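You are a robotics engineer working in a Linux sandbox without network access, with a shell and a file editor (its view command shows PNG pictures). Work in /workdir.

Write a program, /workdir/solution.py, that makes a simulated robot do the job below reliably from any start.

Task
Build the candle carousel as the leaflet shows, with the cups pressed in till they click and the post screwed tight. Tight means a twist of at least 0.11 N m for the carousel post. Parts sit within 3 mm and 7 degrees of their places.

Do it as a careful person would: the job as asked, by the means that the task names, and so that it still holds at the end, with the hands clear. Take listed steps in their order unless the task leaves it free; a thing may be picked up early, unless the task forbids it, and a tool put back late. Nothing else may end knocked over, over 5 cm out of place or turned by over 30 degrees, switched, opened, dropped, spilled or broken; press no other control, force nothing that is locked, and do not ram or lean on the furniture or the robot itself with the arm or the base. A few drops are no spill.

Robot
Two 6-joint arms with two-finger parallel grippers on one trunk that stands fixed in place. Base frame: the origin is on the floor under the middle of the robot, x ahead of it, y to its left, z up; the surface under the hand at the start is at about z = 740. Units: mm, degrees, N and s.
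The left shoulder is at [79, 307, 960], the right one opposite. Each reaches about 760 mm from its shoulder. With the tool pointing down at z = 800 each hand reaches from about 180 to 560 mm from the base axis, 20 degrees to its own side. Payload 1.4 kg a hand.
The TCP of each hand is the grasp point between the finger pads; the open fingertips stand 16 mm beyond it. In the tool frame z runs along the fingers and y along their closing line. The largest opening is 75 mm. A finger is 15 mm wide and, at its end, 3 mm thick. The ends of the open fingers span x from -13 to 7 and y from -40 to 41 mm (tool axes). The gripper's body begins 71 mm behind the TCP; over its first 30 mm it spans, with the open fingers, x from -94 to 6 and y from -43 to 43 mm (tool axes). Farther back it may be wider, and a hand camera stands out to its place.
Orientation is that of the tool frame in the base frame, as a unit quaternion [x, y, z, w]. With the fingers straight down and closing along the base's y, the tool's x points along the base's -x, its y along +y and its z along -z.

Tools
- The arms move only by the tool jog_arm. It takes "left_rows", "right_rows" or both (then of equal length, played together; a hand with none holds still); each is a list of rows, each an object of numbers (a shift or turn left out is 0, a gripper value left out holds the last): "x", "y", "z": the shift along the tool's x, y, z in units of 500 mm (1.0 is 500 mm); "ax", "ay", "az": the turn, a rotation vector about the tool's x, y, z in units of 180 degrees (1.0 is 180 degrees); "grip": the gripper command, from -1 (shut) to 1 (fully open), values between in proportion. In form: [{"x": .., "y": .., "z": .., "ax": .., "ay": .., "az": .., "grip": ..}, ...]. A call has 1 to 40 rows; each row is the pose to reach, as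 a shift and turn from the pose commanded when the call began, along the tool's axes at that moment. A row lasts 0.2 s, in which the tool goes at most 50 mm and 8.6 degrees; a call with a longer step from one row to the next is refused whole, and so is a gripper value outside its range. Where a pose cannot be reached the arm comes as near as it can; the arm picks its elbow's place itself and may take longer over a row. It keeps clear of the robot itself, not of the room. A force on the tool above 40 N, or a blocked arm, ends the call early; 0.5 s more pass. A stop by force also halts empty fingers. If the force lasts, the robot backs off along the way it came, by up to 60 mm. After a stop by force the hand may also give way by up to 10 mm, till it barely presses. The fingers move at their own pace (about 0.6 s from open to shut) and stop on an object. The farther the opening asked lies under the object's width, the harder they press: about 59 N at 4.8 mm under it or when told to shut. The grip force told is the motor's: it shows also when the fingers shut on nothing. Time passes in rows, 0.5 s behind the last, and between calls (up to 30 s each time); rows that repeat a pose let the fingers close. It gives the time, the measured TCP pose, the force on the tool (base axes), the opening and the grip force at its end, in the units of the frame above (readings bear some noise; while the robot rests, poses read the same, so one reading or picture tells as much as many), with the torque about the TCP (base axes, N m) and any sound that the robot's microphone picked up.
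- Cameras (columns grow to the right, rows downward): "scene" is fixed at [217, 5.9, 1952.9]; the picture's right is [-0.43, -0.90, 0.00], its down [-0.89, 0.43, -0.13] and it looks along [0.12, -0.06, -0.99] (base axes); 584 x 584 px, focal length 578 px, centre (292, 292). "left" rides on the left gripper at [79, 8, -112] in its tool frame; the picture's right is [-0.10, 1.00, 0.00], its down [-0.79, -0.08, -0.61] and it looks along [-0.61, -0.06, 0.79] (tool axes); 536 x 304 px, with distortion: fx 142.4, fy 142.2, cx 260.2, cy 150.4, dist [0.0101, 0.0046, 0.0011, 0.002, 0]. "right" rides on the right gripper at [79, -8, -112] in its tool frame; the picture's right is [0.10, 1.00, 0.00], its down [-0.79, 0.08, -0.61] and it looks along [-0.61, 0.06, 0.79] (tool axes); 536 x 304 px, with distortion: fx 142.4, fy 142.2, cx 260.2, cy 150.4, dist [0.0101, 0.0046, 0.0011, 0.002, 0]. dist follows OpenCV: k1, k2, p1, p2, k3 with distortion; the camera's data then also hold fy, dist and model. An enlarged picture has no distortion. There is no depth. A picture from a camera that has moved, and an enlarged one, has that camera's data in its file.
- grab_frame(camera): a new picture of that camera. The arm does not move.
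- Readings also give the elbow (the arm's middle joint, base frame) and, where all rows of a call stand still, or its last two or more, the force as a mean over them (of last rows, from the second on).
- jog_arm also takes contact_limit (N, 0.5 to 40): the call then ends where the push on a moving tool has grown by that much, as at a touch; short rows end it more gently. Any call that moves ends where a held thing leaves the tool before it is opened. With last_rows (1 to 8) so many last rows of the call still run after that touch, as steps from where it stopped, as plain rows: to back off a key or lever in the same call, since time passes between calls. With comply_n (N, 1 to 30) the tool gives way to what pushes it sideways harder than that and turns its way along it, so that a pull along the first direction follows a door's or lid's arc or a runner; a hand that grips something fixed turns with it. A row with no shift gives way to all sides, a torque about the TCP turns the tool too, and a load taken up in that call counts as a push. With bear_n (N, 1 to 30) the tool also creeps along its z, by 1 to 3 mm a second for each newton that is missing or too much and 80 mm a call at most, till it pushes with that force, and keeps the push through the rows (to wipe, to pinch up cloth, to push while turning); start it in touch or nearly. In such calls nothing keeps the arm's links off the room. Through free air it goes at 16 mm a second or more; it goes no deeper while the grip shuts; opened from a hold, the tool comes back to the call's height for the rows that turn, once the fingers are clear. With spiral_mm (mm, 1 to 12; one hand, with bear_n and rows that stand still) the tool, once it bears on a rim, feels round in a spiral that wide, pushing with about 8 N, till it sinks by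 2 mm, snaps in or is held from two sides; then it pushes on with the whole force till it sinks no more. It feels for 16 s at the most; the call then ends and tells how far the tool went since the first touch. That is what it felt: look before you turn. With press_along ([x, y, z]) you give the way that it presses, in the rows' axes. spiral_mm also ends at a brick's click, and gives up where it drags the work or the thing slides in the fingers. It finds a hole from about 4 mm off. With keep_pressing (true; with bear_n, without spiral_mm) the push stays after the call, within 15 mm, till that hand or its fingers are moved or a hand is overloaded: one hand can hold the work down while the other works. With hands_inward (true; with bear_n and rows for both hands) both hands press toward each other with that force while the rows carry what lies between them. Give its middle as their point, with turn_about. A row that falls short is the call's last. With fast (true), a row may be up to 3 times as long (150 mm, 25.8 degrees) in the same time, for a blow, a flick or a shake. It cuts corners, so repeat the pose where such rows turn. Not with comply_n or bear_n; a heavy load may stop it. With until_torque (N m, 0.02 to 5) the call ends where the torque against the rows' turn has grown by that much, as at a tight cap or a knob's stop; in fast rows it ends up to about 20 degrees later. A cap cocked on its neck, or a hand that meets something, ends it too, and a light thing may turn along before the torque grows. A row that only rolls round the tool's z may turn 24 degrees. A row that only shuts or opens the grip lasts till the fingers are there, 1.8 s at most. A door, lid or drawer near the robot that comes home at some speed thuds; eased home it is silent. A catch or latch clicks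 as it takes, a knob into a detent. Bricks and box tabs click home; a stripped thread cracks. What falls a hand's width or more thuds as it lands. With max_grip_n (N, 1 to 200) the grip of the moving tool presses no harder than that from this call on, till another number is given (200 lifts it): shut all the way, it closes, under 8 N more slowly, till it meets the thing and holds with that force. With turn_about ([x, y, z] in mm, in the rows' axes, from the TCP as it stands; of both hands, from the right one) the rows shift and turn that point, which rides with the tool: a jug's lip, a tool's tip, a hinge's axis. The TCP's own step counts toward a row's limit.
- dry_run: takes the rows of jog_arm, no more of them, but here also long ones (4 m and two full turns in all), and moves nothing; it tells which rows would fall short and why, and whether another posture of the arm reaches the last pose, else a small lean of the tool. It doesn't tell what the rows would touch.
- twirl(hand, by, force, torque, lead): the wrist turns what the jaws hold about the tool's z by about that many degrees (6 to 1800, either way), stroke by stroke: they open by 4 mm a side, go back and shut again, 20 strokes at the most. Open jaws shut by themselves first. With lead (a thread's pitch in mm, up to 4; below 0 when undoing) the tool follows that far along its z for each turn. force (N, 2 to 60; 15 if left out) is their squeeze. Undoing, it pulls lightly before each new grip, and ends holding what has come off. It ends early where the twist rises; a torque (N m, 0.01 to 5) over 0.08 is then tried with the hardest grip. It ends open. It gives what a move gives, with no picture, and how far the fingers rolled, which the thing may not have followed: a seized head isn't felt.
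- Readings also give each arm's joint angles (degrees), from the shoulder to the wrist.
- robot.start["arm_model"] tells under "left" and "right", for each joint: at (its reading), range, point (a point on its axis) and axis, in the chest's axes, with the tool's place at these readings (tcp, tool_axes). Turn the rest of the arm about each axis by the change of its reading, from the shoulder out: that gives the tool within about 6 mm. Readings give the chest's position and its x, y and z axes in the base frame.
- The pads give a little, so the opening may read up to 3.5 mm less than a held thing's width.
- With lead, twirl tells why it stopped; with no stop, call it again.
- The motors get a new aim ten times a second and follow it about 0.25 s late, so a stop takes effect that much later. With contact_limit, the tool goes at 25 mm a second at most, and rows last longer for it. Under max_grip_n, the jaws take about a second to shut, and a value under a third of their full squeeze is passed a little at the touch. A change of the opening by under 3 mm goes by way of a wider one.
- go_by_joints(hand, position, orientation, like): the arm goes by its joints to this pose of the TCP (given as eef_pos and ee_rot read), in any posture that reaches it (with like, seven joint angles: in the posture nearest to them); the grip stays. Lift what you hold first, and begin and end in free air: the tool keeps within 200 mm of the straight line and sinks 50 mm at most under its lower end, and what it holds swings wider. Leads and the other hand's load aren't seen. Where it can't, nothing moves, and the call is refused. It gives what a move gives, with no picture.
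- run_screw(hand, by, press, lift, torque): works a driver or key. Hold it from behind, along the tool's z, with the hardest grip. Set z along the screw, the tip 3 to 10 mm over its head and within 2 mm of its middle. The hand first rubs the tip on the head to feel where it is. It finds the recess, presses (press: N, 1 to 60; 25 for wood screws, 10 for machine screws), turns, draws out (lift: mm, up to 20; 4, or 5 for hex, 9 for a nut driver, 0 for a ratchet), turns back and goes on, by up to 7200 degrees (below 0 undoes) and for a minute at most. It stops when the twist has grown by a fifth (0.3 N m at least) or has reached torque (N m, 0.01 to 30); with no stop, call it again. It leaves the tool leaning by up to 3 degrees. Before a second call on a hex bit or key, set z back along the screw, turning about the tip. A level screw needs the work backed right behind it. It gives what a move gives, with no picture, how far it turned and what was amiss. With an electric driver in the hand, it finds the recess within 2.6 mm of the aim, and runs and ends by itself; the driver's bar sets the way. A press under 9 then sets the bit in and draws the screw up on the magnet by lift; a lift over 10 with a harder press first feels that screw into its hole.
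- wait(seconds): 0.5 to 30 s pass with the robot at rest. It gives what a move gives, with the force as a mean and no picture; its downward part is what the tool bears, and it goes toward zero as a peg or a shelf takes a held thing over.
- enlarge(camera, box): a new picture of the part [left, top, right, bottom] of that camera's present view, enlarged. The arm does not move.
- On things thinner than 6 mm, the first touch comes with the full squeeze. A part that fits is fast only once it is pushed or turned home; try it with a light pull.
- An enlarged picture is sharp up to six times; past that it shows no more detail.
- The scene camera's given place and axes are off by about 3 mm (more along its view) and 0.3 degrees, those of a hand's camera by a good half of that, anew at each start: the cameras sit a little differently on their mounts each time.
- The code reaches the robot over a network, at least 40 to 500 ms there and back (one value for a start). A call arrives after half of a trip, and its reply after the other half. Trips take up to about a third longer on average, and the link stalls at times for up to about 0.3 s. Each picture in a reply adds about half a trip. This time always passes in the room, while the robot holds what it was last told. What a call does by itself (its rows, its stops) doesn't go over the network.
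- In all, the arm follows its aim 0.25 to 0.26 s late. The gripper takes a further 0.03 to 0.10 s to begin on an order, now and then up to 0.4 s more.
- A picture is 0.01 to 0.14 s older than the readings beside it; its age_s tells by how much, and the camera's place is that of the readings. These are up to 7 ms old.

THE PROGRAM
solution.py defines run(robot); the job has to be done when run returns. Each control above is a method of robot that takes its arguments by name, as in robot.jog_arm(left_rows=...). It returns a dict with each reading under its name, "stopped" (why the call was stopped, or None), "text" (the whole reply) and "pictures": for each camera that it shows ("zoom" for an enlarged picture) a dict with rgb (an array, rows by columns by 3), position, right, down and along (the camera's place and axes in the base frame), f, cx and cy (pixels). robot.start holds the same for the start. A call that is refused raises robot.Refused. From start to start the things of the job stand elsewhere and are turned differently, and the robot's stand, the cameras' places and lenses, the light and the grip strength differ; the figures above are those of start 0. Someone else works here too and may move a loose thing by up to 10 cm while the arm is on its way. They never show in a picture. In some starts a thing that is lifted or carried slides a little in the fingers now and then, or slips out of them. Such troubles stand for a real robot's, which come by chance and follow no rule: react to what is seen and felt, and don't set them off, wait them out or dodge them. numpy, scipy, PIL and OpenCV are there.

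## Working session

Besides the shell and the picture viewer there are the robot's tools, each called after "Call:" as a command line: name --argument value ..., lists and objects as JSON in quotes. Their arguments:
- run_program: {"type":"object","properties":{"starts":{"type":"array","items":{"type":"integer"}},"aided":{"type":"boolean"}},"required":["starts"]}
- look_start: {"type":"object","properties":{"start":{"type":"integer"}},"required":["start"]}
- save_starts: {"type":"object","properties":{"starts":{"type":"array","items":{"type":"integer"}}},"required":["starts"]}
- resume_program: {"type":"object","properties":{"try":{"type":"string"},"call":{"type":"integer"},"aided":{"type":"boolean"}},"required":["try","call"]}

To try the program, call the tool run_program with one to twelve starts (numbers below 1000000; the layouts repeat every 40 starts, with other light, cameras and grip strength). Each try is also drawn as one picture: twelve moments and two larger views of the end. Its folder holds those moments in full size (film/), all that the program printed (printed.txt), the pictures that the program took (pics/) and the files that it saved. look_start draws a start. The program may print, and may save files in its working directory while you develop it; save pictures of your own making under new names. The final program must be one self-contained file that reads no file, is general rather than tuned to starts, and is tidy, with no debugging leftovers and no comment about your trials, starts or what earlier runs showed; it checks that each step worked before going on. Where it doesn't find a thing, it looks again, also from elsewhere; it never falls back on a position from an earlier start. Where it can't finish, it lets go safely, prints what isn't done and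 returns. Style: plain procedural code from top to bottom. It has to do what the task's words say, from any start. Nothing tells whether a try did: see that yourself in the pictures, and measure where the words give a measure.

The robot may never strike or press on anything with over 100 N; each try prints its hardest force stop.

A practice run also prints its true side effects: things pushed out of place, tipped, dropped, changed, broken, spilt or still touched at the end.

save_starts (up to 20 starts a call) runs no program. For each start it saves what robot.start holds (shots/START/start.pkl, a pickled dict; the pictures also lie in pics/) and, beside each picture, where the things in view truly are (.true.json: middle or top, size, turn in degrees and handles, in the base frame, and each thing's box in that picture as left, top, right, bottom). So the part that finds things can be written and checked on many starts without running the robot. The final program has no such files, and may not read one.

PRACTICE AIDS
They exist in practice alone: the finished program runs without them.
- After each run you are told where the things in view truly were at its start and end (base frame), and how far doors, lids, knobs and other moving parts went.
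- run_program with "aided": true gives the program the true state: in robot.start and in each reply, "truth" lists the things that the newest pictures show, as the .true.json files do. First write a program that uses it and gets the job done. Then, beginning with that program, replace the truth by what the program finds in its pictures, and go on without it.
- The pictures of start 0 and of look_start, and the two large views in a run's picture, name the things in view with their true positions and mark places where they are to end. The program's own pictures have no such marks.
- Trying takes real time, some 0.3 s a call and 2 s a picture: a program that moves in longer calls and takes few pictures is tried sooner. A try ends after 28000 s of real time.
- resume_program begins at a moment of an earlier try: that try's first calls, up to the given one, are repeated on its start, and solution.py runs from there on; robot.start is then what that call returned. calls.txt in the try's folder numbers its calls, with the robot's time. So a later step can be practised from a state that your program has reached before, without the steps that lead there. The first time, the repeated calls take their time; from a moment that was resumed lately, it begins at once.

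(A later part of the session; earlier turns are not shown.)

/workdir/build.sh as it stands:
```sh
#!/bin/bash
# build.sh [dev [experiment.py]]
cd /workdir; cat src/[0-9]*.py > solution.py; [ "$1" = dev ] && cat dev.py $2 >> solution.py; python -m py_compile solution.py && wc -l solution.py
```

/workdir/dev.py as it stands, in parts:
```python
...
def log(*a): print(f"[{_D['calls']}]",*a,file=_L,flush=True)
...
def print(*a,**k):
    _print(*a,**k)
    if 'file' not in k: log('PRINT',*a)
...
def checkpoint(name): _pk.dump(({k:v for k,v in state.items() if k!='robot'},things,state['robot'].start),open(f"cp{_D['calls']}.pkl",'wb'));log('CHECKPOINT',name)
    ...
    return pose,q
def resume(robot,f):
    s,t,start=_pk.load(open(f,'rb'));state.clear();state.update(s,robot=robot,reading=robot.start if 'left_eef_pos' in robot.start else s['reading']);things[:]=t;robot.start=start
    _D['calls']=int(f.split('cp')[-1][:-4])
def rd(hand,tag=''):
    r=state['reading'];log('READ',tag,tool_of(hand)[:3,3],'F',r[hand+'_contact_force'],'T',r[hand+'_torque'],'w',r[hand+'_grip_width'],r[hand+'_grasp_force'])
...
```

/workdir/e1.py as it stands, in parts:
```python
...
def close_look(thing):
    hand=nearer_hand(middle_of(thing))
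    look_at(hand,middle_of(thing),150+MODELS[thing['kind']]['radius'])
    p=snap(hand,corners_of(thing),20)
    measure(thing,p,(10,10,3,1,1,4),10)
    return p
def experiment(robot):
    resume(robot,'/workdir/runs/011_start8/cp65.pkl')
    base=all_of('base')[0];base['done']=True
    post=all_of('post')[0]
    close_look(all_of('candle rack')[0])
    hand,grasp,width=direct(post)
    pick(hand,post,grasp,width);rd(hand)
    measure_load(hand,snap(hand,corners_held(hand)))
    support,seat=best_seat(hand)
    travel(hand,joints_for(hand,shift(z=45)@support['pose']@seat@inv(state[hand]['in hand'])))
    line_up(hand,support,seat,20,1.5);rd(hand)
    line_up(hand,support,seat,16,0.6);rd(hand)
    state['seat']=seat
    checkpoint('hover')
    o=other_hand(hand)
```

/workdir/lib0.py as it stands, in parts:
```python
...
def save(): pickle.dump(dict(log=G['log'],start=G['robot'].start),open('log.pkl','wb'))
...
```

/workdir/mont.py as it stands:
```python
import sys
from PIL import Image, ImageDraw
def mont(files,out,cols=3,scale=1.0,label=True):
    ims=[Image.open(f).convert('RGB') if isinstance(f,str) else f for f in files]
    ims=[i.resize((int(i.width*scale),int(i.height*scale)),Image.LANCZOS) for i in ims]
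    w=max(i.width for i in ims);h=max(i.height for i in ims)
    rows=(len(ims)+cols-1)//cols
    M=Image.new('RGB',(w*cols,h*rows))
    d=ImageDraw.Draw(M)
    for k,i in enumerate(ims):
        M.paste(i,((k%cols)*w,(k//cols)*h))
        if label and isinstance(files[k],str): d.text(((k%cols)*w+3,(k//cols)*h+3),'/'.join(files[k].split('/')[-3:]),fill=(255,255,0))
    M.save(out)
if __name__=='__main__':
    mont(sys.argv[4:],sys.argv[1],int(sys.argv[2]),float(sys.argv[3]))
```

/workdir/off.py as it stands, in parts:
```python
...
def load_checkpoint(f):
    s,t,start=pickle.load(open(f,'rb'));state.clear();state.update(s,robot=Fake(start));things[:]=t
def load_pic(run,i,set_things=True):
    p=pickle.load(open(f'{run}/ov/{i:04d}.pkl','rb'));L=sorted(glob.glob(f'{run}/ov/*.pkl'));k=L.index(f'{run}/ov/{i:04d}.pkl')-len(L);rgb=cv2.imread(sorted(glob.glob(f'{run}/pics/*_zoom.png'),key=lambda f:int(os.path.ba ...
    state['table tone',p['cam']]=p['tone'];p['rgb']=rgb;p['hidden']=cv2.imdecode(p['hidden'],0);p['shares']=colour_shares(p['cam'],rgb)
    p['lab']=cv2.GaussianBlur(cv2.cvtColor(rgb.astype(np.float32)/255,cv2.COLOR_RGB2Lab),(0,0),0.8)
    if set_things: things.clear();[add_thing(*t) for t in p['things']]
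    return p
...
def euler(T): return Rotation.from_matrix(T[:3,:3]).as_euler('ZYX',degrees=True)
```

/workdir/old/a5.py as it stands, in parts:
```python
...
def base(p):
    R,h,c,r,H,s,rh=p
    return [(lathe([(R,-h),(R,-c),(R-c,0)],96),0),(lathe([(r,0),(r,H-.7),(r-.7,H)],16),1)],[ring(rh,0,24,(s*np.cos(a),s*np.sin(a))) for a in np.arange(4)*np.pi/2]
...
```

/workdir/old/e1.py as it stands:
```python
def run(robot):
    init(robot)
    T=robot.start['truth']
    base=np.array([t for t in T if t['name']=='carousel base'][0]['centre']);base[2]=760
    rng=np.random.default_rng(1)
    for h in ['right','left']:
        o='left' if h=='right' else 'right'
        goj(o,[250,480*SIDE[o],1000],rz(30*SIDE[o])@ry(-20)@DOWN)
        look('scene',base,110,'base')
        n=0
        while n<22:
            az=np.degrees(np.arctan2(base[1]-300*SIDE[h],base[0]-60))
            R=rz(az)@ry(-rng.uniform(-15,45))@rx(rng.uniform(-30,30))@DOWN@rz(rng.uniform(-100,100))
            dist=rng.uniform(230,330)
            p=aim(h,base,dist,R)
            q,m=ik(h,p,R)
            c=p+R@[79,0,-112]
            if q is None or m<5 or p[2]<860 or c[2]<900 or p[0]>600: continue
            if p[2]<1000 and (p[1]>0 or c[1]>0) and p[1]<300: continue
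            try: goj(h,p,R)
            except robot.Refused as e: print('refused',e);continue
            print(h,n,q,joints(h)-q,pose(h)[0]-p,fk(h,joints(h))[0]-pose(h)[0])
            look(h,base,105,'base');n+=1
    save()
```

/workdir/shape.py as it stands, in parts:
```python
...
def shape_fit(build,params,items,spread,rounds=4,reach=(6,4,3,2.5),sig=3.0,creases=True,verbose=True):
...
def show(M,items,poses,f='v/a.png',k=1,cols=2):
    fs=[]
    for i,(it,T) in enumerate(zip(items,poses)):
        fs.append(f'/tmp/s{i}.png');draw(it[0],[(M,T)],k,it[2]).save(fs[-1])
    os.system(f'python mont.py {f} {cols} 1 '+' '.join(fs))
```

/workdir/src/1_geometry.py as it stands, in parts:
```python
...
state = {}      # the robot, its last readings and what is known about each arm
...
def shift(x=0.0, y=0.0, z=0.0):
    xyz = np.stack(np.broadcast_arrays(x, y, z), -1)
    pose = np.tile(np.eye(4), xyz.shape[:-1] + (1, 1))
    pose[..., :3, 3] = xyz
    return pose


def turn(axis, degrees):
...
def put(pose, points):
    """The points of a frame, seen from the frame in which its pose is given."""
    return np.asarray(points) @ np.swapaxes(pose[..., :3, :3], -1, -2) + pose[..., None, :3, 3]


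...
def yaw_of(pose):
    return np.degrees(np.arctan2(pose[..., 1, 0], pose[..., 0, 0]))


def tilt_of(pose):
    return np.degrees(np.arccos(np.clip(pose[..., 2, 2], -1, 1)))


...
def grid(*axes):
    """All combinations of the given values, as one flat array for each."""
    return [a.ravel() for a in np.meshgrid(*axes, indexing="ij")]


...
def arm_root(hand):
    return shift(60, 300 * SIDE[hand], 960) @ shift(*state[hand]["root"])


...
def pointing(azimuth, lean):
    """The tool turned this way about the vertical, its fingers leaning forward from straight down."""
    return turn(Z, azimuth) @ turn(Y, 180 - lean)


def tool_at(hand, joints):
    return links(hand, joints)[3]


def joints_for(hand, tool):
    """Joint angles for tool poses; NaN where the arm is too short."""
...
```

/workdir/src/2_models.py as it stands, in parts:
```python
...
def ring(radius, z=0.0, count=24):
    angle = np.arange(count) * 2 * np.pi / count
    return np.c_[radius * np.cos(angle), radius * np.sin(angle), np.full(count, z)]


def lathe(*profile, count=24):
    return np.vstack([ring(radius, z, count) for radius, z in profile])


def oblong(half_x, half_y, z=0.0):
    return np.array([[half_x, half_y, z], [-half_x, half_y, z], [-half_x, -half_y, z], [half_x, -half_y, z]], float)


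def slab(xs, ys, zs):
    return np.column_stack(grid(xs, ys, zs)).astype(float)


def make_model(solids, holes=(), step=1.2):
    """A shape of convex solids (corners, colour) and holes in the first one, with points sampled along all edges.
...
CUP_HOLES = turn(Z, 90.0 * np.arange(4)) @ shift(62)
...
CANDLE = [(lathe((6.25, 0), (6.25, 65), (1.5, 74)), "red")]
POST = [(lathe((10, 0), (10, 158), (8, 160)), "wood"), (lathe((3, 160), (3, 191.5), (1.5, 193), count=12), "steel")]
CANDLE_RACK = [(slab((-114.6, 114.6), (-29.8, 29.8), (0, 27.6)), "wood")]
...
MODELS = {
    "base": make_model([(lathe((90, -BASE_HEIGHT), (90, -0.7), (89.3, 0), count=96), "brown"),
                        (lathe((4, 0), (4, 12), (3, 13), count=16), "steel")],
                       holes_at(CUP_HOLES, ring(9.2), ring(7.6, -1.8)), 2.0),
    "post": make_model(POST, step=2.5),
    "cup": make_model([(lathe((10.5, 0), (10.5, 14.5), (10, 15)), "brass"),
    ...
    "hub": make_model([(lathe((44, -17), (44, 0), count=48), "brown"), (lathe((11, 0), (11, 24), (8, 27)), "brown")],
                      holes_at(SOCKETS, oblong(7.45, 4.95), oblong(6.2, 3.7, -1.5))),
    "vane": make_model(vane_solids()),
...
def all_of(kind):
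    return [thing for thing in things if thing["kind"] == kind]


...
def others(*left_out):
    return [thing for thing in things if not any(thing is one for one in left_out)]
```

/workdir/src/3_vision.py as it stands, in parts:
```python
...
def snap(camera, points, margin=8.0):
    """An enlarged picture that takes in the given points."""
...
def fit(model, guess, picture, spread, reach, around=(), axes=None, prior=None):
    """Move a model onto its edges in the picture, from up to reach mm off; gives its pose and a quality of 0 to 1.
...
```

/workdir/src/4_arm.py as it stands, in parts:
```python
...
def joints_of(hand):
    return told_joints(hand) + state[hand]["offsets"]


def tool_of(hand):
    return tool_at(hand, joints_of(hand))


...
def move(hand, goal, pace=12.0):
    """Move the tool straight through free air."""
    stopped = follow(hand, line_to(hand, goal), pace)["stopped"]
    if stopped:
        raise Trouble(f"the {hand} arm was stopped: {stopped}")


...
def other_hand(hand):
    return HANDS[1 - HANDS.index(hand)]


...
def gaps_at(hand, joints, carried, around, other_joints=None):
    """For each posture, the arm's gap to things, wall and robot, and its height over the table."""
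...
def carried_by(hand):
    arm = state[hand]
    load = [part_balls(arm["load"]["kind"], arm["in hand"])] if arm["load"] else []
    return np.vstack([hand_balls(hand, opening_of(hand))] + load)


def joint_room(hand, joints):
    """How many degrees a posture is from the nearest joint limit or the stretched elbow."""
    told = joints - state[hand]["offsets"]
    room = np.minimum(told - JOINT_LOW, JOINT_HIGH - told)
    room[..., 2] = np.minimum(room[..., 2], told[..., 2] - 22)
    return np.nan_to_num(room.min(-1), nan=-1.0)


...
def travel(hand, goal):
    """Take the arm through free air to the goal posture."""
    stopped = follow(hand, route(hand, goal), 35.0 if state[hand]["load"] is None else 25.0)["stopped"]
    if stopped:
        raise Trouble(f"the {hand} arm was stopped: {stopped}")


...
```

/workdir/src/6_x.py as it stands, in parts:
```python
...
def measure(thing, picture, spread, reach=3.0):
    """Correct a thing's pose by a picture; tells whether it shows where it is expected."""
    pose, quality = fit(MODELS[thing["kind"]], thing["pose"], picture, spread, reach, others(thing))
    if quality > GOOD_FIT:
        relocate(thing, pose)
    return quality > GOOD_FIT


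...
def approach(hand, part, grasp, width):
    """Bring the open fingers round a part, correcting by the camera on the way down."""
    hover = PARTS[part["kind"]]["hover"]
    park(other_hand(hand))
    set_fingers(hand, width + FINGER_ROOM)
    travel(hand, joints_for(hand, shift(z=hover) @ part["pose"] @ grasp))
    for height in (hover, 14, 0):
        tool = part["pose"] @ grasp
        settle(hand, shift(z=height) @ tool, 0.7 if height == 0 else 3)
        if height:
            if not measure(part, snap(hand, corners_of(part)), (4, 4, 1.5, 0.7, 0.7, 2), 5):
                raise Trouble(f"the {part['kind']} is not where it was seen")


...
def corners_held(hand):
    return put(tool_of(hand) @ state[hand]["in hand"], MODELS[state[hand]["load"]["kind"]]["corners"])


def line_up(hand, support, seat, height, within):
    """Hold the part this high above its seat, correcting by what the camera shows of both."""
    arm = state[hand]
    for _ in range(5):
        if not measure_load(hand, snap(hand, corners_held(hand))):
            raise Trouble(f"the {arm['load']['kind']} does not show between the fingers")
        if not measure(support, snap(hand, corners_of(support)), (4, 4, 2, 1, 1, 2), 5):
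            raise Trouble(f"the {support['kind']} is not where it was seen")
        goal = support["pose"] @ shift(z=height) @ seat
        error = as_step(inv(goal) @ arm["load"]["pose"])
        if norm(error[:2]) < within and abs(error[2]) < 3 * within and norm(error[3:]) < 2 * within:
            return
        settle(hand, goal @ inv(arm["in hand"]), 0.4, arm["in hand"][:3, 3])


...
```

View /workdir/v/a.png

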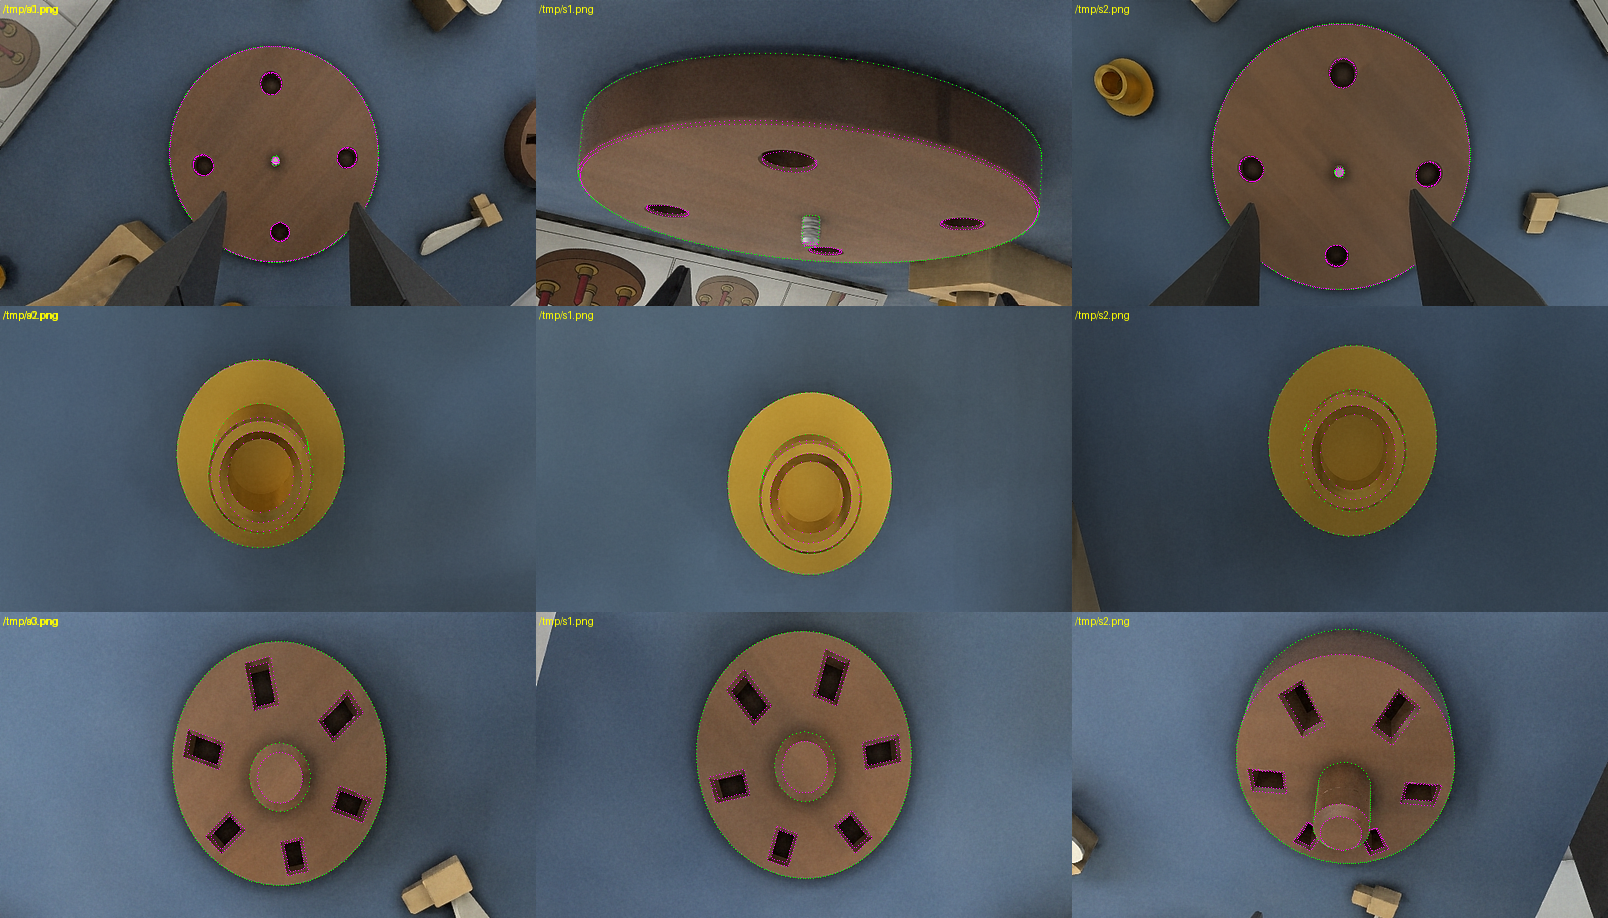

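```bash
cd /workdir && python - <<'E'
def sub(f,a,b,n=1):
    s=open(f).read(); assert s.count(a)>=1,(f,a); open(f,'w').write(s.replace(a,b))
m='src/2_models.py'
sub(m,'oblong(6.2, 3.7, -1.5)','oblong(6.2, 3.65, -1.3)')
sub(m,'ring(9.2), ring(7.6, -1.8)','ring(8.9), ring(7.6, -1.3)')
x='src/6_x.py'
sub(x,'''    pose, quality = fit(MODELS[thing["kind"]], thing["pose"], picture, spread, reach, others(thing))
''','''    pose = thing["pose"]
    prior = shift(*pose[:3, 3]) @ turn(Z, yaw_of(pose)) if thing["kind"] != "vane" and tilt_of(pose) < 10 else pose
    pose, quality = fit(MODELS[thing["kind"]], prior, picture, spread, reach, others(thing))
''')
sub(x,'(4, 4, 1.5, 0.7, 0.7, 2)','(4, 4, 0.8, 0.15, 0.15, 2)')
sub(x,'(4, 4, 2, 1, 1, 2)','(4, 4, 1.5, 0.4, 0.4, 2)')
sub('e1.py','(10,10,3,1,1,4)','(10,10,1,.15,.15,4)')
sub('e1.py',"    base=all_of('base')[0];","    v=all_of('vane rack')[0];v['pose']=shift(422.5,-338,740)@turn(Z,87.2)\n    base=all_of('base')[0];")
sub('e1.py',"    o=other_hand(hand)\n","""    o=other_hand(hand)
    for k in range(2): snap(hand,put(base['pose']@CUP_HOLES[k],ring(25)))
    snap(hand,put(base['pose'],lathe((15,0),(15,30))))
    snap(hand,put(post['pose'],lathe((15,130),(15,193))))
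    checkpoint('hover2')
    side_view(o,base['pose'][:3,3]+[0,0,15],35)
""")
sub('e1.py',"def experiment(","""def side_view(hand,point,r,d=200):
    bearing=np.degrees(np.arctan2(*(point-arm_root(hand)[:3,3])[1::-1]))
    sw,ti,off,far=grid(np.arange(-60,61,15),np.arange(20,75,6),(10,17,24),(1,1.2,1.5))
    tools=pointing(bearing+sw,ti);sight=(tools@turn(Y,-off))[:,:3,2]
    tools[:,:3,3]=point-sight*(d*far)[:,None]-put(tools,[state[hand]['mount'][:3,3]])[:,0]
    j=joints_for(hand,tools);u=np.flatnonzero(joint_room(hand,j)>5)
    g=gaps_at(hand,j[u],carried_by(hand),things,joints_of(other_hand(hand)));u=u[np.all(g>[15,25],1)]
    b=u[np.argmin(-sight[u,2]*100+40*far[u]+.2*abs(sw[u]))];travel(hand,j[b]);state['side']=(hand,point,r);log('side view elev',np.degrees(np.arcsin(-sight[b,2])))
    return side()
def side():
    hand,point,r=state['side'];return snap(hand,point+slab((-r,r),(-r,r),(-r/2,r/2)),0)
def experiment(""")
E
./build.sh dev e1.py
```

```text
1346 solution.py
```

Call:
resume_program --try "011_start8" --call 65

```text
start 8: the program ran to its end; ended at 224 s after 68 calls; force stops 0; side effects: carousel post is still touched; picture: runs/014_start8/film.png
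truly, at the start (base frame, mm): carousel base middle [448.0, -1.0, 756.0], turned -89.0 degrees; small red candle middle [488.0, 333.0, 788.0], turned -92.0 degrees; small red candle middle [486.0, 293.0, 788.0], turned -92.0 degrees; small red candle middle [484.0, 253.0, 788.0], turned -92.0 degrees; small red candle middle [482.0, 213.0, 788.0], turned -92.0 degrees; rotor hub middle [269.0, -196.0, 762.0], turned 163.0 degrees; rotor vane middle [352.0, -408.0, 750.0], turned -64.0 degrees; rotor vane middle [440.0, -196.0, 763.0], turned -160.0 degrees; rotor vane middle [563.0, -145.0, 750.0], turned -43.0 degrees; rotor vane middle [539.0, -334.0, 750.0], turned -127.0 degrees; rotor vane middle [551.0, -410.0, 750.0], turned -4.0 degrees; rotor vane middle [280.0, -77.0, 750.0], turned 67.0 degrees; candle cup middle [388.0, 279.0, 754.0], turned -83.0 degrees; candle cup middle [376.0, 140.0, 754.0], turned 111.0 degrees; candle cup middle [429.0, 482.0, 754.0], turned 28.0 degrees; candle cup middle [576.0, 258.0, 754.0], turned 88.0 degrees
truly, at the end (base frame, mm): carousel base middle [448.0, -1.0, 756.0], turned -89.0 degrees; small red candle middle [488.0, 333.0, 788.0], turned -93.0 degrees; small red candle middle [486.0, 293.0, 788.0], turned -93.0 degrees; small red candle middle [484.0, 253.0, 788.0], turned -93.0 degrees; small red candle middle [482.0, 213.0, 788.0], turned -93.0 degrees; rotor hub middle [269.0, -196.0, 762.0], turned 163.0 degrees; rotor vane middle [352.0, -408.0, 750.0], turned -64.0 degrees; rotor vane middle [440.0, -196.0, 763.0], turned -160.0 degrees; rotor vane middle [563.0, -145.0, 750.0], turned -43.0 degrees; rotor vane middle [539.0, -334.0, 750.0], turned -127.0 degrees; rotor vane middle [551.0, -410.0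, 750.0], turned -4.0 degrees; rotor vane middle [280.0, -77.0, 750.0], turned 67.0 degrees; candle cup middle [388.0, 279.0, 754.0], turned -83.0 degrees; candle cup middle [376.0, 140.0, 754.0], turned 111.0 degrees; candle cup middle [429.0, 482.0, 754.0], turned 28.0 degrees; candle cup middle [576.0, 258.0, 754.0], turned 88.0 degrees
```

```bash
cd /workdir && cut -c1-150 runs/014_start8/dev.txt; python mont.py v/a.png 3 0.8 $(ls runs/014_start8/ov/*.png | head -5) $(ls runs/014_start8/ov/*.png | tail -2) $(ls runs/014_start8/pics/*zoom.png | tail -5)
```

```text
[67] fit measure candlerack pic 67 q 0.90 at [478.7 242.8 737.9] [-92.9   0.1  -0.1] d [ 0.68 -2.54  2.08] rot 0.2
[67] left pick [ 15.  10.   6.   6.  14.   1.   6.  18.  36.  61.  92. 129.  inf  inf] place [ 15.  10.  13.  inf  inf  inf   7.  19.  37.  62.  93. 1
[67] right pick [ inf  inf  inf  inf  inf  inf  inf  inf  40.  63.  95. 132.  inf  inf] place [ 15.  10.   7.  16.  inf  inf   7.  20.  38.  63.  95. 
[67] plan 13.02024172793641 left 160.16630377692718
[71] fit measure post pic 71 q 0.89 at [475.8 155.7 746. ] [-92.7   0.1  -0. ] d [ 1.35 -2.17  0.23] rot 0.3
[73] fit measure post pic 73 q 0.92 at [475.8 155.4 745.2] [-93.1   0.2   0. ] d [ 0.03 -0.32 -0.8 ] rot 0.5
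[81] READ  [471.43 155.6  942.42] F [4.1, -0.3, -1.6] T [0.01, -0.04, 0.0] w 18.6 51.4
[82] fit measure_load post pic 82 q 0.85 at [476.3 156.3 790.2] [-92.5   0.1   1.2] d [2.2  0.55 2.54] rot 1.8
[82] seat cost [5.41]
[84] fit measure_load post pic 84 q 0.89 at [444.7  -5.4 806. ] [-118.6    0.1   -0. ] d [-0.36 -0.11  0.4 ] rot 0.3
[85] fit measure base pic 85 q 0.79 at [445.6  -5.9 760.7] [46.   0.2  0.2] d [0.81 0.36 0.71] rot 0.3
[92] fit measure_load post pic 92 q 0.84 at [447.1  -6.4 781. ] [-119.2   -0.2   -0.1] d [ 0.03 -0.31 -0.1 ] rot 0.1
[93] fit measure base pic 93 q 0.83 at [445.6  -5.2 760.8] [46.6  0.3 -0.4] d [-0.03  0.62  0.1 ] rot 0.7
[100] fit measure_load post pic 100 q 0.85 at [444.7  -3.6 781.6] [-118.2   -0.2    0.1] d [-0.03  0.16 -0.12] rot 0.1
[101] fit measure base pic 101 q 0.84 at [445.3  -5.3 760.5] [46.5  0.2 -0.4] d [-0.27 -0.06 -0.33] rot 0.5
[108] fit measure_load post pic 108 q 0.87 at [444.5  -3.9 780.7] [-118.5   -0.2    0.2] d [ 0.16 -0.26 -0.07] rot 0.1
[109] fit measure base pic 109 q 0.84 at [445.   -5.6 760.6] [46.5  0.2 -0.4] d [-0.34 -0.36  0.14] rot 0.4
[116] fit measure_load post pic 116 q 0.88 at [445.9  -6.8 782.3] [-118.5   -0.4    0.6] d [-0.24  0.27  0.04] rot 0.2
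[117] fit measure base pic 117 q 0.83 at [445.1  -6.  761.1] [46.5  0.3 -0.4] d [ 0.17 -0.34  0.49] rot 0.5
[117] READ  [443.74  -4.88 934.5 ] F [5.8, -3.3, 1.3] T [0.01, 0.07, -0.03] w 18.6 50.8
[118] fit measure_load post pic 118 q 0.87 at [446.   -7.  782.1] [-118.3   -0.4    0.6] d [ 0.1  -0.13 -0.09] rot 0.1
[119] fit measure base pic 119 q 0.84 at [445.1  -5.9 761.2] [46.5  0.2 -0.4] d [0.   0.1  0.09] rot 0.4
[126] fit measure_load post pic 126 q 0.87 at [445.2  -4.9 777.8] [-118.3   -0.4    0.4] d [ 0.11 -0.2   0.13] rot 0.2
[127] fit measure base pic 127 q 0.84 at [445.5  -4.6 760.2] [46.6  0.3 -0.4] d [ 0.41  1.24 -1.  ] rot 0.5
[127] READ  [443.82  -2.87 929.6 ] F [-2.1, 1.6, 0.7] T [0.01, 0.05, -0.02] w 18.6 51.7
[127] CHECKPOINT hover
[131] CHECKPOINT hover2
[132] side view elev 4.000000000000008
[133] END real 136 s cpu 3 s
```

View /workdir/v/a.png

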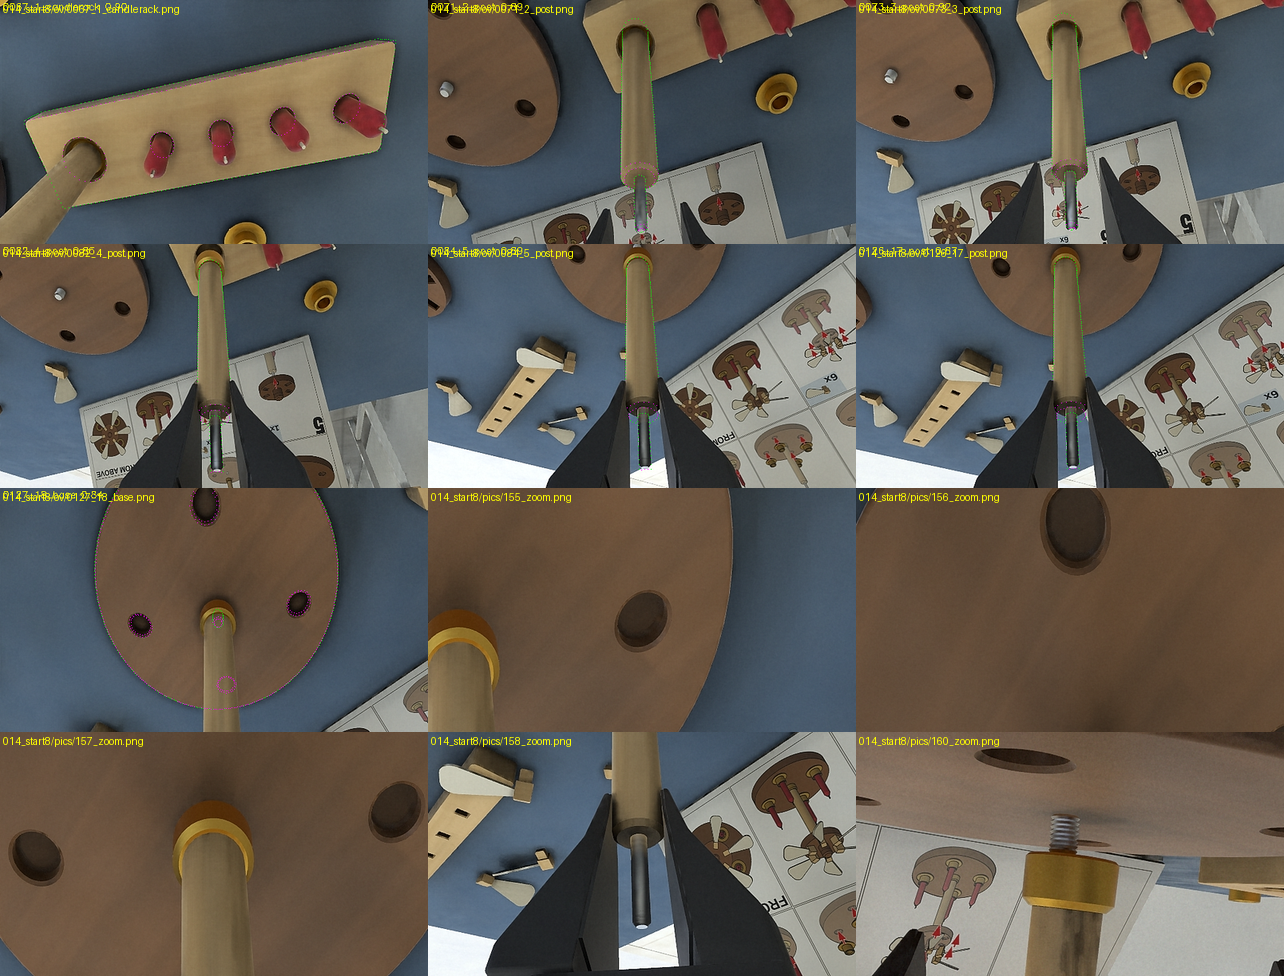

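```bash
cd /workdir && python -c "
from PIL import Image
a=Image.open('runs/014_start8/pics/160_zoom.png').rotate(180).crop((150,30,390,230)).resize((960,800),Image.BICUBIC);a.save('v/a.png')"; cat runs/014_start8/pics/160_zoom.json | head -30 | tr -d '\n '
```

```text
{"position":[285.7,-116.0,798.9],"right":[-0.6583,0.7504,-0.0597],"down":[-0.2146,-0.1111,0.9704],"along":[0.7216,0.6515,0.2342],"f":854.8,"cx":291.4,"cy":380.7,"age_s":0.103}
```

View /workdir/v/a.png

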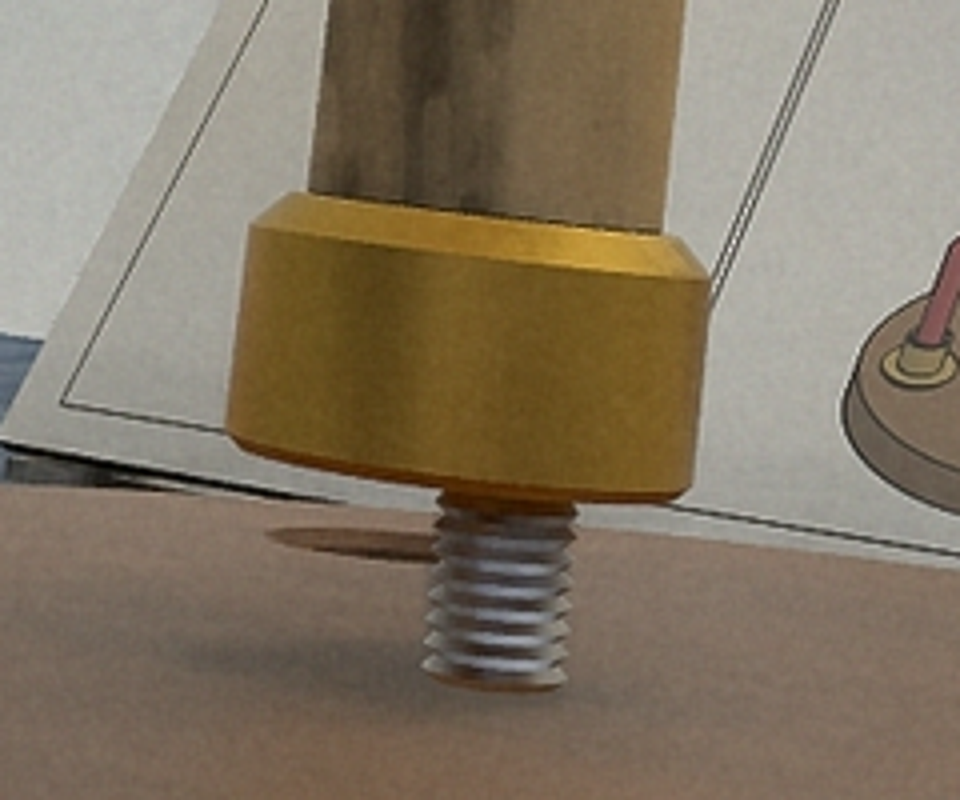

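```bash
cd /workdir && cat > x2.py <<'E'
from shape import *
run='runs/014_start8'
load_checkpoint(run+'/cp131.pkl')
post=all_of('post')[0];base=all_of('base')[0]
def build(R,h,c,r,L,P,pr,z0=0,tc=2): return make_model([(lathe((r,h+c),(r,L-tc),(r-tc,L)),'wood'),(lathe((R-.7,z0),(R,z0+.7),(R,h),(R-c,h+c)),'brass'),(lathe((pr,L),(pr,P-1),(pr-1,P),count=12),'steel')],step=1.5)
P0=dict(R=13,h=13,c=2,r=10,L=160,P=193,pr=3)
items=[]
for i in (82,126,130,131):
    p=load_pic(run,i,False);T=p['tool']@state['left']['in hand']
    T,q=fit(build(**P0),T,p,(3,3,5,1,1,1),5);print(i,q,T[:3,3],euler(T));items.append((p,T,()))
p=load_pic(run,133,False);T,q=fit(build(**P0),post['pose']@shift(z=-3),p,(5,5,5,1,1,1),8);print(q,T[:3,3],euler(T));items.append((p,T,()))
M,poses=shape_fit(build,P0,items,np.array([5,5,5,1,1,2]),5,(8,6,4,3,3));show(M,items,poses,cols=3)
p=load_pic(run,133,False);T,q=fit(MODELS['base'],base['pose'],p,(5,5,5,.5,.5,.5),5,[post]);print('base side',q,T[:3,3],euler(T),base['pose'][:3,3])
E
python x2.py
```

```text
82 0.9325610606346344 [473.16 157.49 785.61] [-91.61   0.56  -0.3 ]
126 0.8570166948129905 [442.35  -1.39 775.42] [-118.42    0.45   -1.75]
130 0.9611850625254025 [443.45  -2.75 771.48] [-118.51   -0.25   -0.01]
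131 0.8358816549375104 [445.51  -5.2  777.07] [-118.34   -0.35    0.28]
0.8587821518257522 [441.63  -4.82 771.42] [-118.39    0.43   -1.5 ]
R=12.95(0.15) h=12.44(0.21) c=2.00(0.06) r=9.94(0.12) L=161.22(1.87) P=194.42(2.10) pr=2.98(0.07)
    82 n 398 med px 0.18 [473.39 157.39 785.23] [-91.5    0.4    0.12]
    126 n 366 med px 0.22 [442.39  -1.47 774.71] [-118.15    0.43   -1.68]
    130 n 200 med px 0.19 [442.91  -2.11 773.34] [-119.01   -0.06   -0.41]
    131 n 119 med px 0.17 [445.16  -4.78 776.39] [-118.39   -0.36    0.34]
    133 n 164 med px 0.23 [440.64  -5.53 772.07] [-118.44    1.13   -1.41]
base side 0.7790819604489765 [445.39  -5.5  760.99] [45.67 -0.32 -0.04] [445.53  -4.64 760.19]
```

View /workdir/v/a.png

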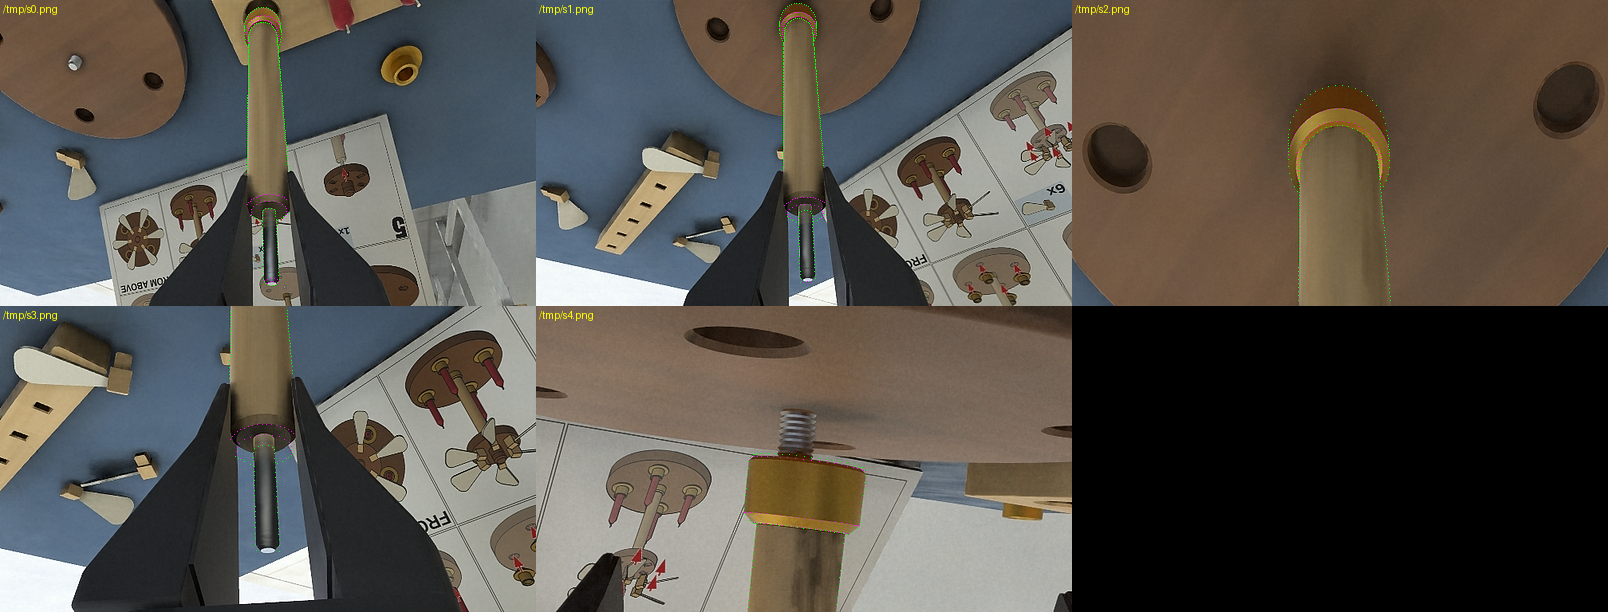

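```bash
cd /workdir && python - <<'E'
def sub(f,a,b,n=1):
    s=open(f).read(); assert s.count(a)>=1,(f,a); open(f,'w').write(s.replace(a,b))
m='src/2_models.py'
sub(m,'''POST = [(lathe((10, 0), (10, 158), (8, 160)), "wood"), (lathe((3, 160), (3, 191.5), (1.5, 193), count=12), "steel")]''','''POST = [(lathe((10, 14.5), (10, 159), (8, 161)), "wood"), (lathe((12.3, 0), (13, 0.7), (13, 12.5), (11, 14.5)), "brass"),
        (lathe((3, 161), (3, 193), (2, 194), count=12), "steel")]''')
sub(m,'lathe((4, 0), (4, 12), (3, 13), count=16)','lathe((3.7, 0), (3.7, 11.5), (3, 12.3), count=16)')
sub('dev.py','def resume(','''_follow=follow
def follow(hand,path,*a,**k):
    q0=joints_of(hand);s0=state[hand]['slack'].copy();r=_follow(hand,path,*a,**k)
    _D['rec'].append((hand,q0,np.array(path[-1]),s0,state[hand]['slack'].copy(),joints_of(hand),_D['calls'],len(path)));_pk.dump(_D['rec'],open('moves.pkl','wb'))
    if _D.get('moves'): log('MOVE want',path[-1]-q0,'miss',joints_of(hand)-path[-1],'mm',(tool_of(hand)-tool_at(hand,path[-1]))[:3,3])
    return r
def resume(''')
E
cp e1.py ex.py; python - <<'E'
s=open('/workdir/ex.py').read();open('/workdir/ex.py','w').write(s[:s.index('def experiment(')])
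E
sed -i 's/cat dev.py \$2/cat dev.py ${2:+ex.py $2}/' build.sh
cat > e2.py <<'E'
def experiment(robot):
    resume(robot,'/workdir/runs/014_start8/cp131.pkl')
    hand='left';arm=state[hand];base=all_of('base')[0];post=arm['load'];_D['moves']=1
    move(hand,shift(z=6)@tool_of(hand))
    p=snap(hand,corners_held(hand));T,q=fit(MODELS['post'],p['tool']@arm['in hand']@shift(z=-3),p,(3,3,5,1,1,1),5);arm['in hand']=inv(p['tool'])@T
    line_up(hand,base,state['seat'],17,0.7)
    side_view('right',base['pose'][:3,3]+[0,0,15],35,230)
    checkpoint('a')
    for k in range(6):
        move(hand,shift(z=-2)@tool_of(hand));rd(hand,k);side()
    checkpoint('b')
E
./build.sh dev e2.py
```

```text
1343 solution.py
```

Call:
resume_program --try "014_start8" --call 131

```text
start 8: the program ran to its end; ended at 275 s after 54 calls; force stops 0; side effects: carousel post is still touched; picture: runs/015_start8/film.png
truly, at the start (base frame, mm): carousel base middle [448.0, -1.0, 756.0], turned -89.0 degrees; small red candle middle [488.0, 333.0, 788.0], turned -92.0 degrees; small red candle middle [486.0, 293.0, 788.0], turned -92.0 degrees; small red candle middle [484.0, 253.0, 788.0], turned -92.0 degrees; small red candle middle [482.0, 213.0, 788.0], turned -92.0 degrees; rotor hub middle [269.0, -196.0, 762.0], turned 163.0 degrees; rotor vane middle [352.0, -408.0, 750.0], turned -64.0 degrees; rotor vane middle [440.0, -196.0, 763.0], turned -160.0 degrees; rotor vane middle [563.0, -145.0, 750.0], turned -43.0 degrees; rotor vane middle [539.0, -334.0, 750.0], turned -127.0 degrees; rotor vane middle [551.0, -410.0, 750.0], turned -4.0 degrees; rotor vane middle [280.0, -77.0, 750.0], turned 67.0 degrees; candle cup middle [388.0, 279.0, 754.0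], turned -83.0 degrees; candle cup middle [376.0, 140.0, 754.0], turned 111.0 degrees; candle cup middle [429.0, 482.0, 754.0], turned 28.0 degrees; candle cup middle [576.0, 258.0, 754.0], turned 88.0 degrees
truly, at the end (base frame, mm): carousel base middle [447.0, -1.0, 757.0], turned -89.0 degrees; small red candle middle [488.0, 333.0, 788.0], turned -93.0 degrees; small red candle middle [486.0, 293.0, 788.0], turned -93.0 degrees; small red candle middle [484.0, 253.0, 788.0], turned -93.0 degrees; small red candle middle [482.0, 213.0, 788.0], turned -93.0 degrees; rotor hub middle [269.0, -196.0, 762.0], turned 163.0 degrees; rotor vane middle [352.0, -408.0, 750.0], turned -64.0 degrees; rotor vane middle [440.0, -196.0, 763.0], turned -160.0 degrees; rotor vane middle [563.0, -145.0, 750.0], turned -43.0 degrees; rotor vane middle [539.0, -334.0, 750.0], turned -127.0 degrees; rotor vane middle [551.0, -410.0, 750.0], turned -4.0 degrees; rotor vane middle [280.0, -77.0, 750.0], turned 67.0 degrees; candle cup middle [388.0, 279.0, 754.0], turned -83.0 degrees; candle cup middle [376.0, 140.0, 754.0], turned 111.0 degrees; candle cup middle [429.0, 482.0, 754.0], turned 28.0 degrees; candle cup middle [576.0, 258.0, 754.0], turned 88.0 degrees
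```

```bash
cd /workdir && cut -c1-170 runs/015_start8/dev.txt; python mont.py v/a.png 4 0.6 $(ls runs/015_start8/pics/*zoom.png | tail -7)
```

```text
[132] MOVE want [ 0.    0.25 -1.8   1.56  0.    0.  ] miss [-0.01  0.2   0.51 -0.22 -0.   -0.01] mm [-0.79  0.69 -4.08]
[133] fit experiment post pic 133 q 0.94 at [442.   -1.2 773.4] [-118.3    0.2   -1.4] d [-1.87  2.3  -3.02] rot 1.5
[134] fit measure_load post pic 134 q 0.95 at [442.   -1.4 773.2] [-118.1    0.2   -1.5] d [-0.01 -0.1  -0.21] rot 0.2
[135] fit measure base pic 135 q 0.81 at [445.5  -4.5 760.2] [46.3  0.2 -0.7] d [-0.01  0.17  0.03] rot 0.8
[136] MOVE want [-0.26 -3.57  5.64 -4.21 -0.6  -0.68] miss [ 0.14  0.37  0.27 -0.51  0.33  0.16] mm [ 0.54 -0.84 -4.08]
[137] MOVE want [-0.14 -0.37 -0.27  0.51 -0.33 -0.16] miss [-0.09  0.57 -0.89  0.96  0.02  0.03] mm [-0.16  1.15 -0.75]
[138] MOVE want [ 0.09 -0.57  0.89 -0.96 -0.02 -0.03] miss [ 0.08 -0.08 -0.05 -0.04 -0.19 -0.1 ] mm [-0.38 -1.12  0.93]
[139] MOVE want [-0.08  0.08  0.05  0.04  0.19  0.1 ] miss [-0.06 -0.2   0.42 -0.29 -0.07  0.16] mm [-0.17  0.36 -0.28]
[140] fit measure_load post pic 140 q 0.92 at [445.1  -3.8 776.6] [-118.4   -0.6    0.5] d [ 0.09 -0.08 -0.2 ] rot 0.2
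[141] fit measure base pic 141 q 0.84 at [446.3  -4.5 760.8] [46.7  0.2 -0.5] d [0.83 0.02 0.53] rot 0.6
[142] MOVE want [ 0.02  0.73 -1.51  0.99  0.13 -0.04] miss [ 0.07 -0.13 -0.36  0.18  0.26 -0.07] mm [ 0.68 -0.2   2.78]
[143] MOVE want [-0.07  0.13  0.36 -0.18 -0.26  0.07] miss [-0.1   0.16 -0.22  0.06 -0.16  0.16] mm [ 0.59 -0.11 -0.19]
[144] MOVE want [ 0.1  -0.16  0.22 -0.06  0.16 -0.16] miss [ 0.21  0.05  0.25 -0.51  0.04 -0.43] mm [ 0.16 -1.77 -1.32]
[145] MOVE want [-0.21 -0.05 -0.25  0.51 -0.04  0.43] miss [-0.21  0.05 -0.68  0.82 -0.03  0.25] mm [0.19 1.77 2.5 ]
[146] MOVE want [ 0.21 -0.05  0.68 -0.82  0.03 -0.25] miss [ 0.2   0.03 -0.08 -0.06  0.27 -0.14] mm [-0.03 -0.99  0.18]
[147] MOVE want [-0.2  -0.03  0.08  0.06 -0.27  0.14] miss [-0.15  0.11 -0.01  0.28 -0.24  0.21] mm [-0.71  1.08 -1.08]
[148] fit measure_load post pic 148 q 0.89 at [443.8  -2.8 776.7] [-117.8   -0.6   -0. ] d [-0.07  0.01  0.09] rot 0.2
[149] fit measure base pic 149 q 0.83 at [446.   -4.6 760.8] [46.7  0.3 -0.4] d [-0.32 -0.19  0.01] rot 0.5
[150] MOVE want [ 0.17  0.01 -0.19 -0.14  0.15 -0.42] miss [ 0.02 -0.13  0.17 -0.52  0.04 -0.29] mm [ 1.42 -0.82  0.56]
[151] MOVE want [-0.02  0.13 -0.17  0.52 -0.04  0.29] miss [-0.06  0.08 -0.27  0.21 -0.05  0.13] mm [0.24 0.15 0.58]
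[152] MOVE want [ 0.06 -0.08  0.27 -0.21  0.05 -0.13] miss [ 0.05 -0.02  0.1   0.03 -0.05  0.04] mm [-0.77 -0.14 -0.42]
[153] MOVE want [-0.05  0.02 -0.1  -0.03  0.05 -0.04] miss [-0.07  0.15 -0.36  0.24 -0.05  0.02] mm [0.54 0.15 0.48]
[154] MOVE want [ 0.07 -0.15  0.36 -0.24  0.05 -0.02] miss [ 0.02 -0.06  0.92 -0.54 -0.06 -0.19] mm [-1.08  0.57 -3.82]
[155] MOVE want [-0.02  0.06 -0.92  0.54  0.06  0.19] miss [ 0.02 -0.13  0.35 -0.3   0.04  0.21] mm [-0.16 -0.15 -0.53]
[156] fit measure_load post pic 156 q 0.94 at [445.5  -4.4 777.2] [-118.    -0.5    0.4] d [-0.03 -0.05 -0.  ] rot 0.2
[157] fit measure base pic 157 q 0.84 at [445.3  -5.6 760.9] [46.6  0.2 -0.4] d [-0.69 -1.    0.15] rot 0.5
[158] MOVE want [ 0.16  0.14 -0.41  0.35 -0.02 -0.34] miss [-0.06  0.06 -0.56  0.41  0.01  0.03] mm [0.62 0.25 2.01]
[159] MOVE want [ 0.06 -0.06  0.56 -0.41 -0.01 -0.03] miss [-0.03 -0.08  0.82 -0.71 -0.01 -0.23] mm [ 0.2   0.37 -2.99]
[160] MOVE want [ 0.03  0.08 -0.82  0.71  0.01  0.23] miss [ 0.08  0.43 -1.34  1.14 -0.   -0.12] mm [-0.29 -0.54  2.52]
[161] MOVE want [-0.08 -0.43  1.34 -1.14  0.    0.12] miss [-0.06 -0.76  1.24 -0.86  0.12  0.44] mm [-0.38  0.94  0.49]
[162] MOVE want [ 0.06  0.76 -1.24  0.86 -0.12 -0.44] miss [ 0.09 -0.42  0.42 -0.38  0.03 -0.12] mm [-0.2  -0.53  1.59]
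[163] MOVE want [-0.09  0.42 -0.42  0.38 -0.03  0.12] miss [-0.04  0.45 -0.63  0.6  -0.08 -0.15] mm [-0.09  0.36 -0.87]
[164] fit measure_load post pic 164 q 0.91 at [443.6  -4.3 777. ] [-118.4   -0.4   -0.1] d [-0.05  0.04  0.06] rot 0.2
[165] fit measure base pic 165 q 0.83 at [445.5  -5.2 760.6] [46.5  0.3 -0.4] d [ 0.12  0.48 -0.29] rot 0.5
[166] MOVE want [-0.05 -0.31  0.47 -0.48 -0.05 -0.11] miss [-0.05  0.15 -0.06  0.04 -0.15  0.11] mm [-0.02 -0.04 -0.92]
[167] MOVE want [ 0.05 -0.15  0.06 -0.04  0.15 -0.11] miss [-0.02  0.07  0.12 -0.37 -0.03 -0.16] mm [ 0.96 -0.52 -0.93]
[168] MOVE want [ 0.02 -0.07 -0.12  0.37  0.03  0.16] miss [ 0.15 -0.26  0.38 -0.3   0.16  0.22] mm [-0.72 -0.73  0.36]
[169] MOVE want [-0.15  0.26 -0.38  0.3  -0.16 -0.22] miss [-0.04 -0.18 -0.18  0.49  0.06 -0.17] mm [-0.64  1.28  2.06]
[170] MOVE want [ 0.04  0.18  0.18 -0.49 -0.06  0.17] miss [ 0.04  0.13 -0.22  0.21 -0.05  0.1 ] mm [-0.42 -0.34 -0.12]
[171] MOVE want [-0.04 -0.13  0.22 -0.21  0.05 -0.1 ] miss [-0.17  0.08 -0.09 -0.06 -0.15 -0.01] mm [ 1.07  0.46 -0.12]
[172] MOVE want [  61.66   30.38   64.86 -142.77    2.88    2.61] miss [ 0.12  1.06 -0.42 -1.1   0.58  0.52] mm [ 2.53  1.44 -0.78]
[172] side view elev 4.999999999999999
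[173] CHECKPOINT a
[174] MOVE want [ 0.   -0.06  0.56 -0.5   0.    0.  ] miss [ 0.03 -0.14  0.16 -0.12 -0.02 -0.07] mm [-0.21 -0.19  0.39]
[174] READ 0 [443.42  -1.18 933.54] F [1.5, -1.0, -0.2] T [-0.01, 0.01, 0.02] w 18.6 50.8
[176] MOVE want [ 0.   -0.05  0.54 -0.49  0.   -0.  ] miss [ 0.05  0.24 -0.68  0.44  0.02  0.04] mm [ 0.31 -0.7   1.2 ]
[176] READ 1 [443.72  -1.88 932.75] F [1.4, -1.4, 0.1] T [0.01, 0.03, 0.01] w 18.6 51.1
[178] MOVE want [ 0.   -0.05  0.54 -0.49  0.    0.  ] miss [-0.04  0.   -0.07  0.07 -0.01 -0.04] mm [0.2 0.3 0.3]
[178] READ 2 [443.92  -1.58 931.04] F [0.3, -0.9, -0.6] T [-0.01, 0.03, 0.0] w 18.6 50.9
[180] MOVE want [-0.   -0.05  0.53 -0.49  0.   -0.  ] miss [-0.   -0.13  0.73 -0.6  -0.   -0.  ] mm [-0.21  0.2  -2.2 ]
[180] READ 3 [443.71  -1.38 926.84] F [0.8, -0.4, 0.0] T [-0.03, 0.0, -0.03] w 18.6 50.7
[182] MOVE want [ 0.   -0.03  0.51 -0.48  0.    0.  ] miss [ 0.01  0.07 -0.46  0.29  0.    0.01] mm [ 0.4 -0.4  1.6]
[182] READ 4 [444.12  -1.78 926.44] F [1.3, -1.3, 0.2] T [0.02, 0.05, 0.01] w 18.6 50.7
[184] MOVE want [ 0.   -0.03  0.51 -0.48  0.    0.  ] miss [-0.01  0.15 -0.13  0.18  0.13  0.09] mm [ 0.    0.49 -0.7 ]
[184] READ 5 [444.12  -1.28 923.74] F [0.2, -1.5, -1.2] T [-0.06, -0.07, 0.0] w 18.6 51.1
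[185] CHECKPOINT b
[185] END real 224 s cpu 3 s
```

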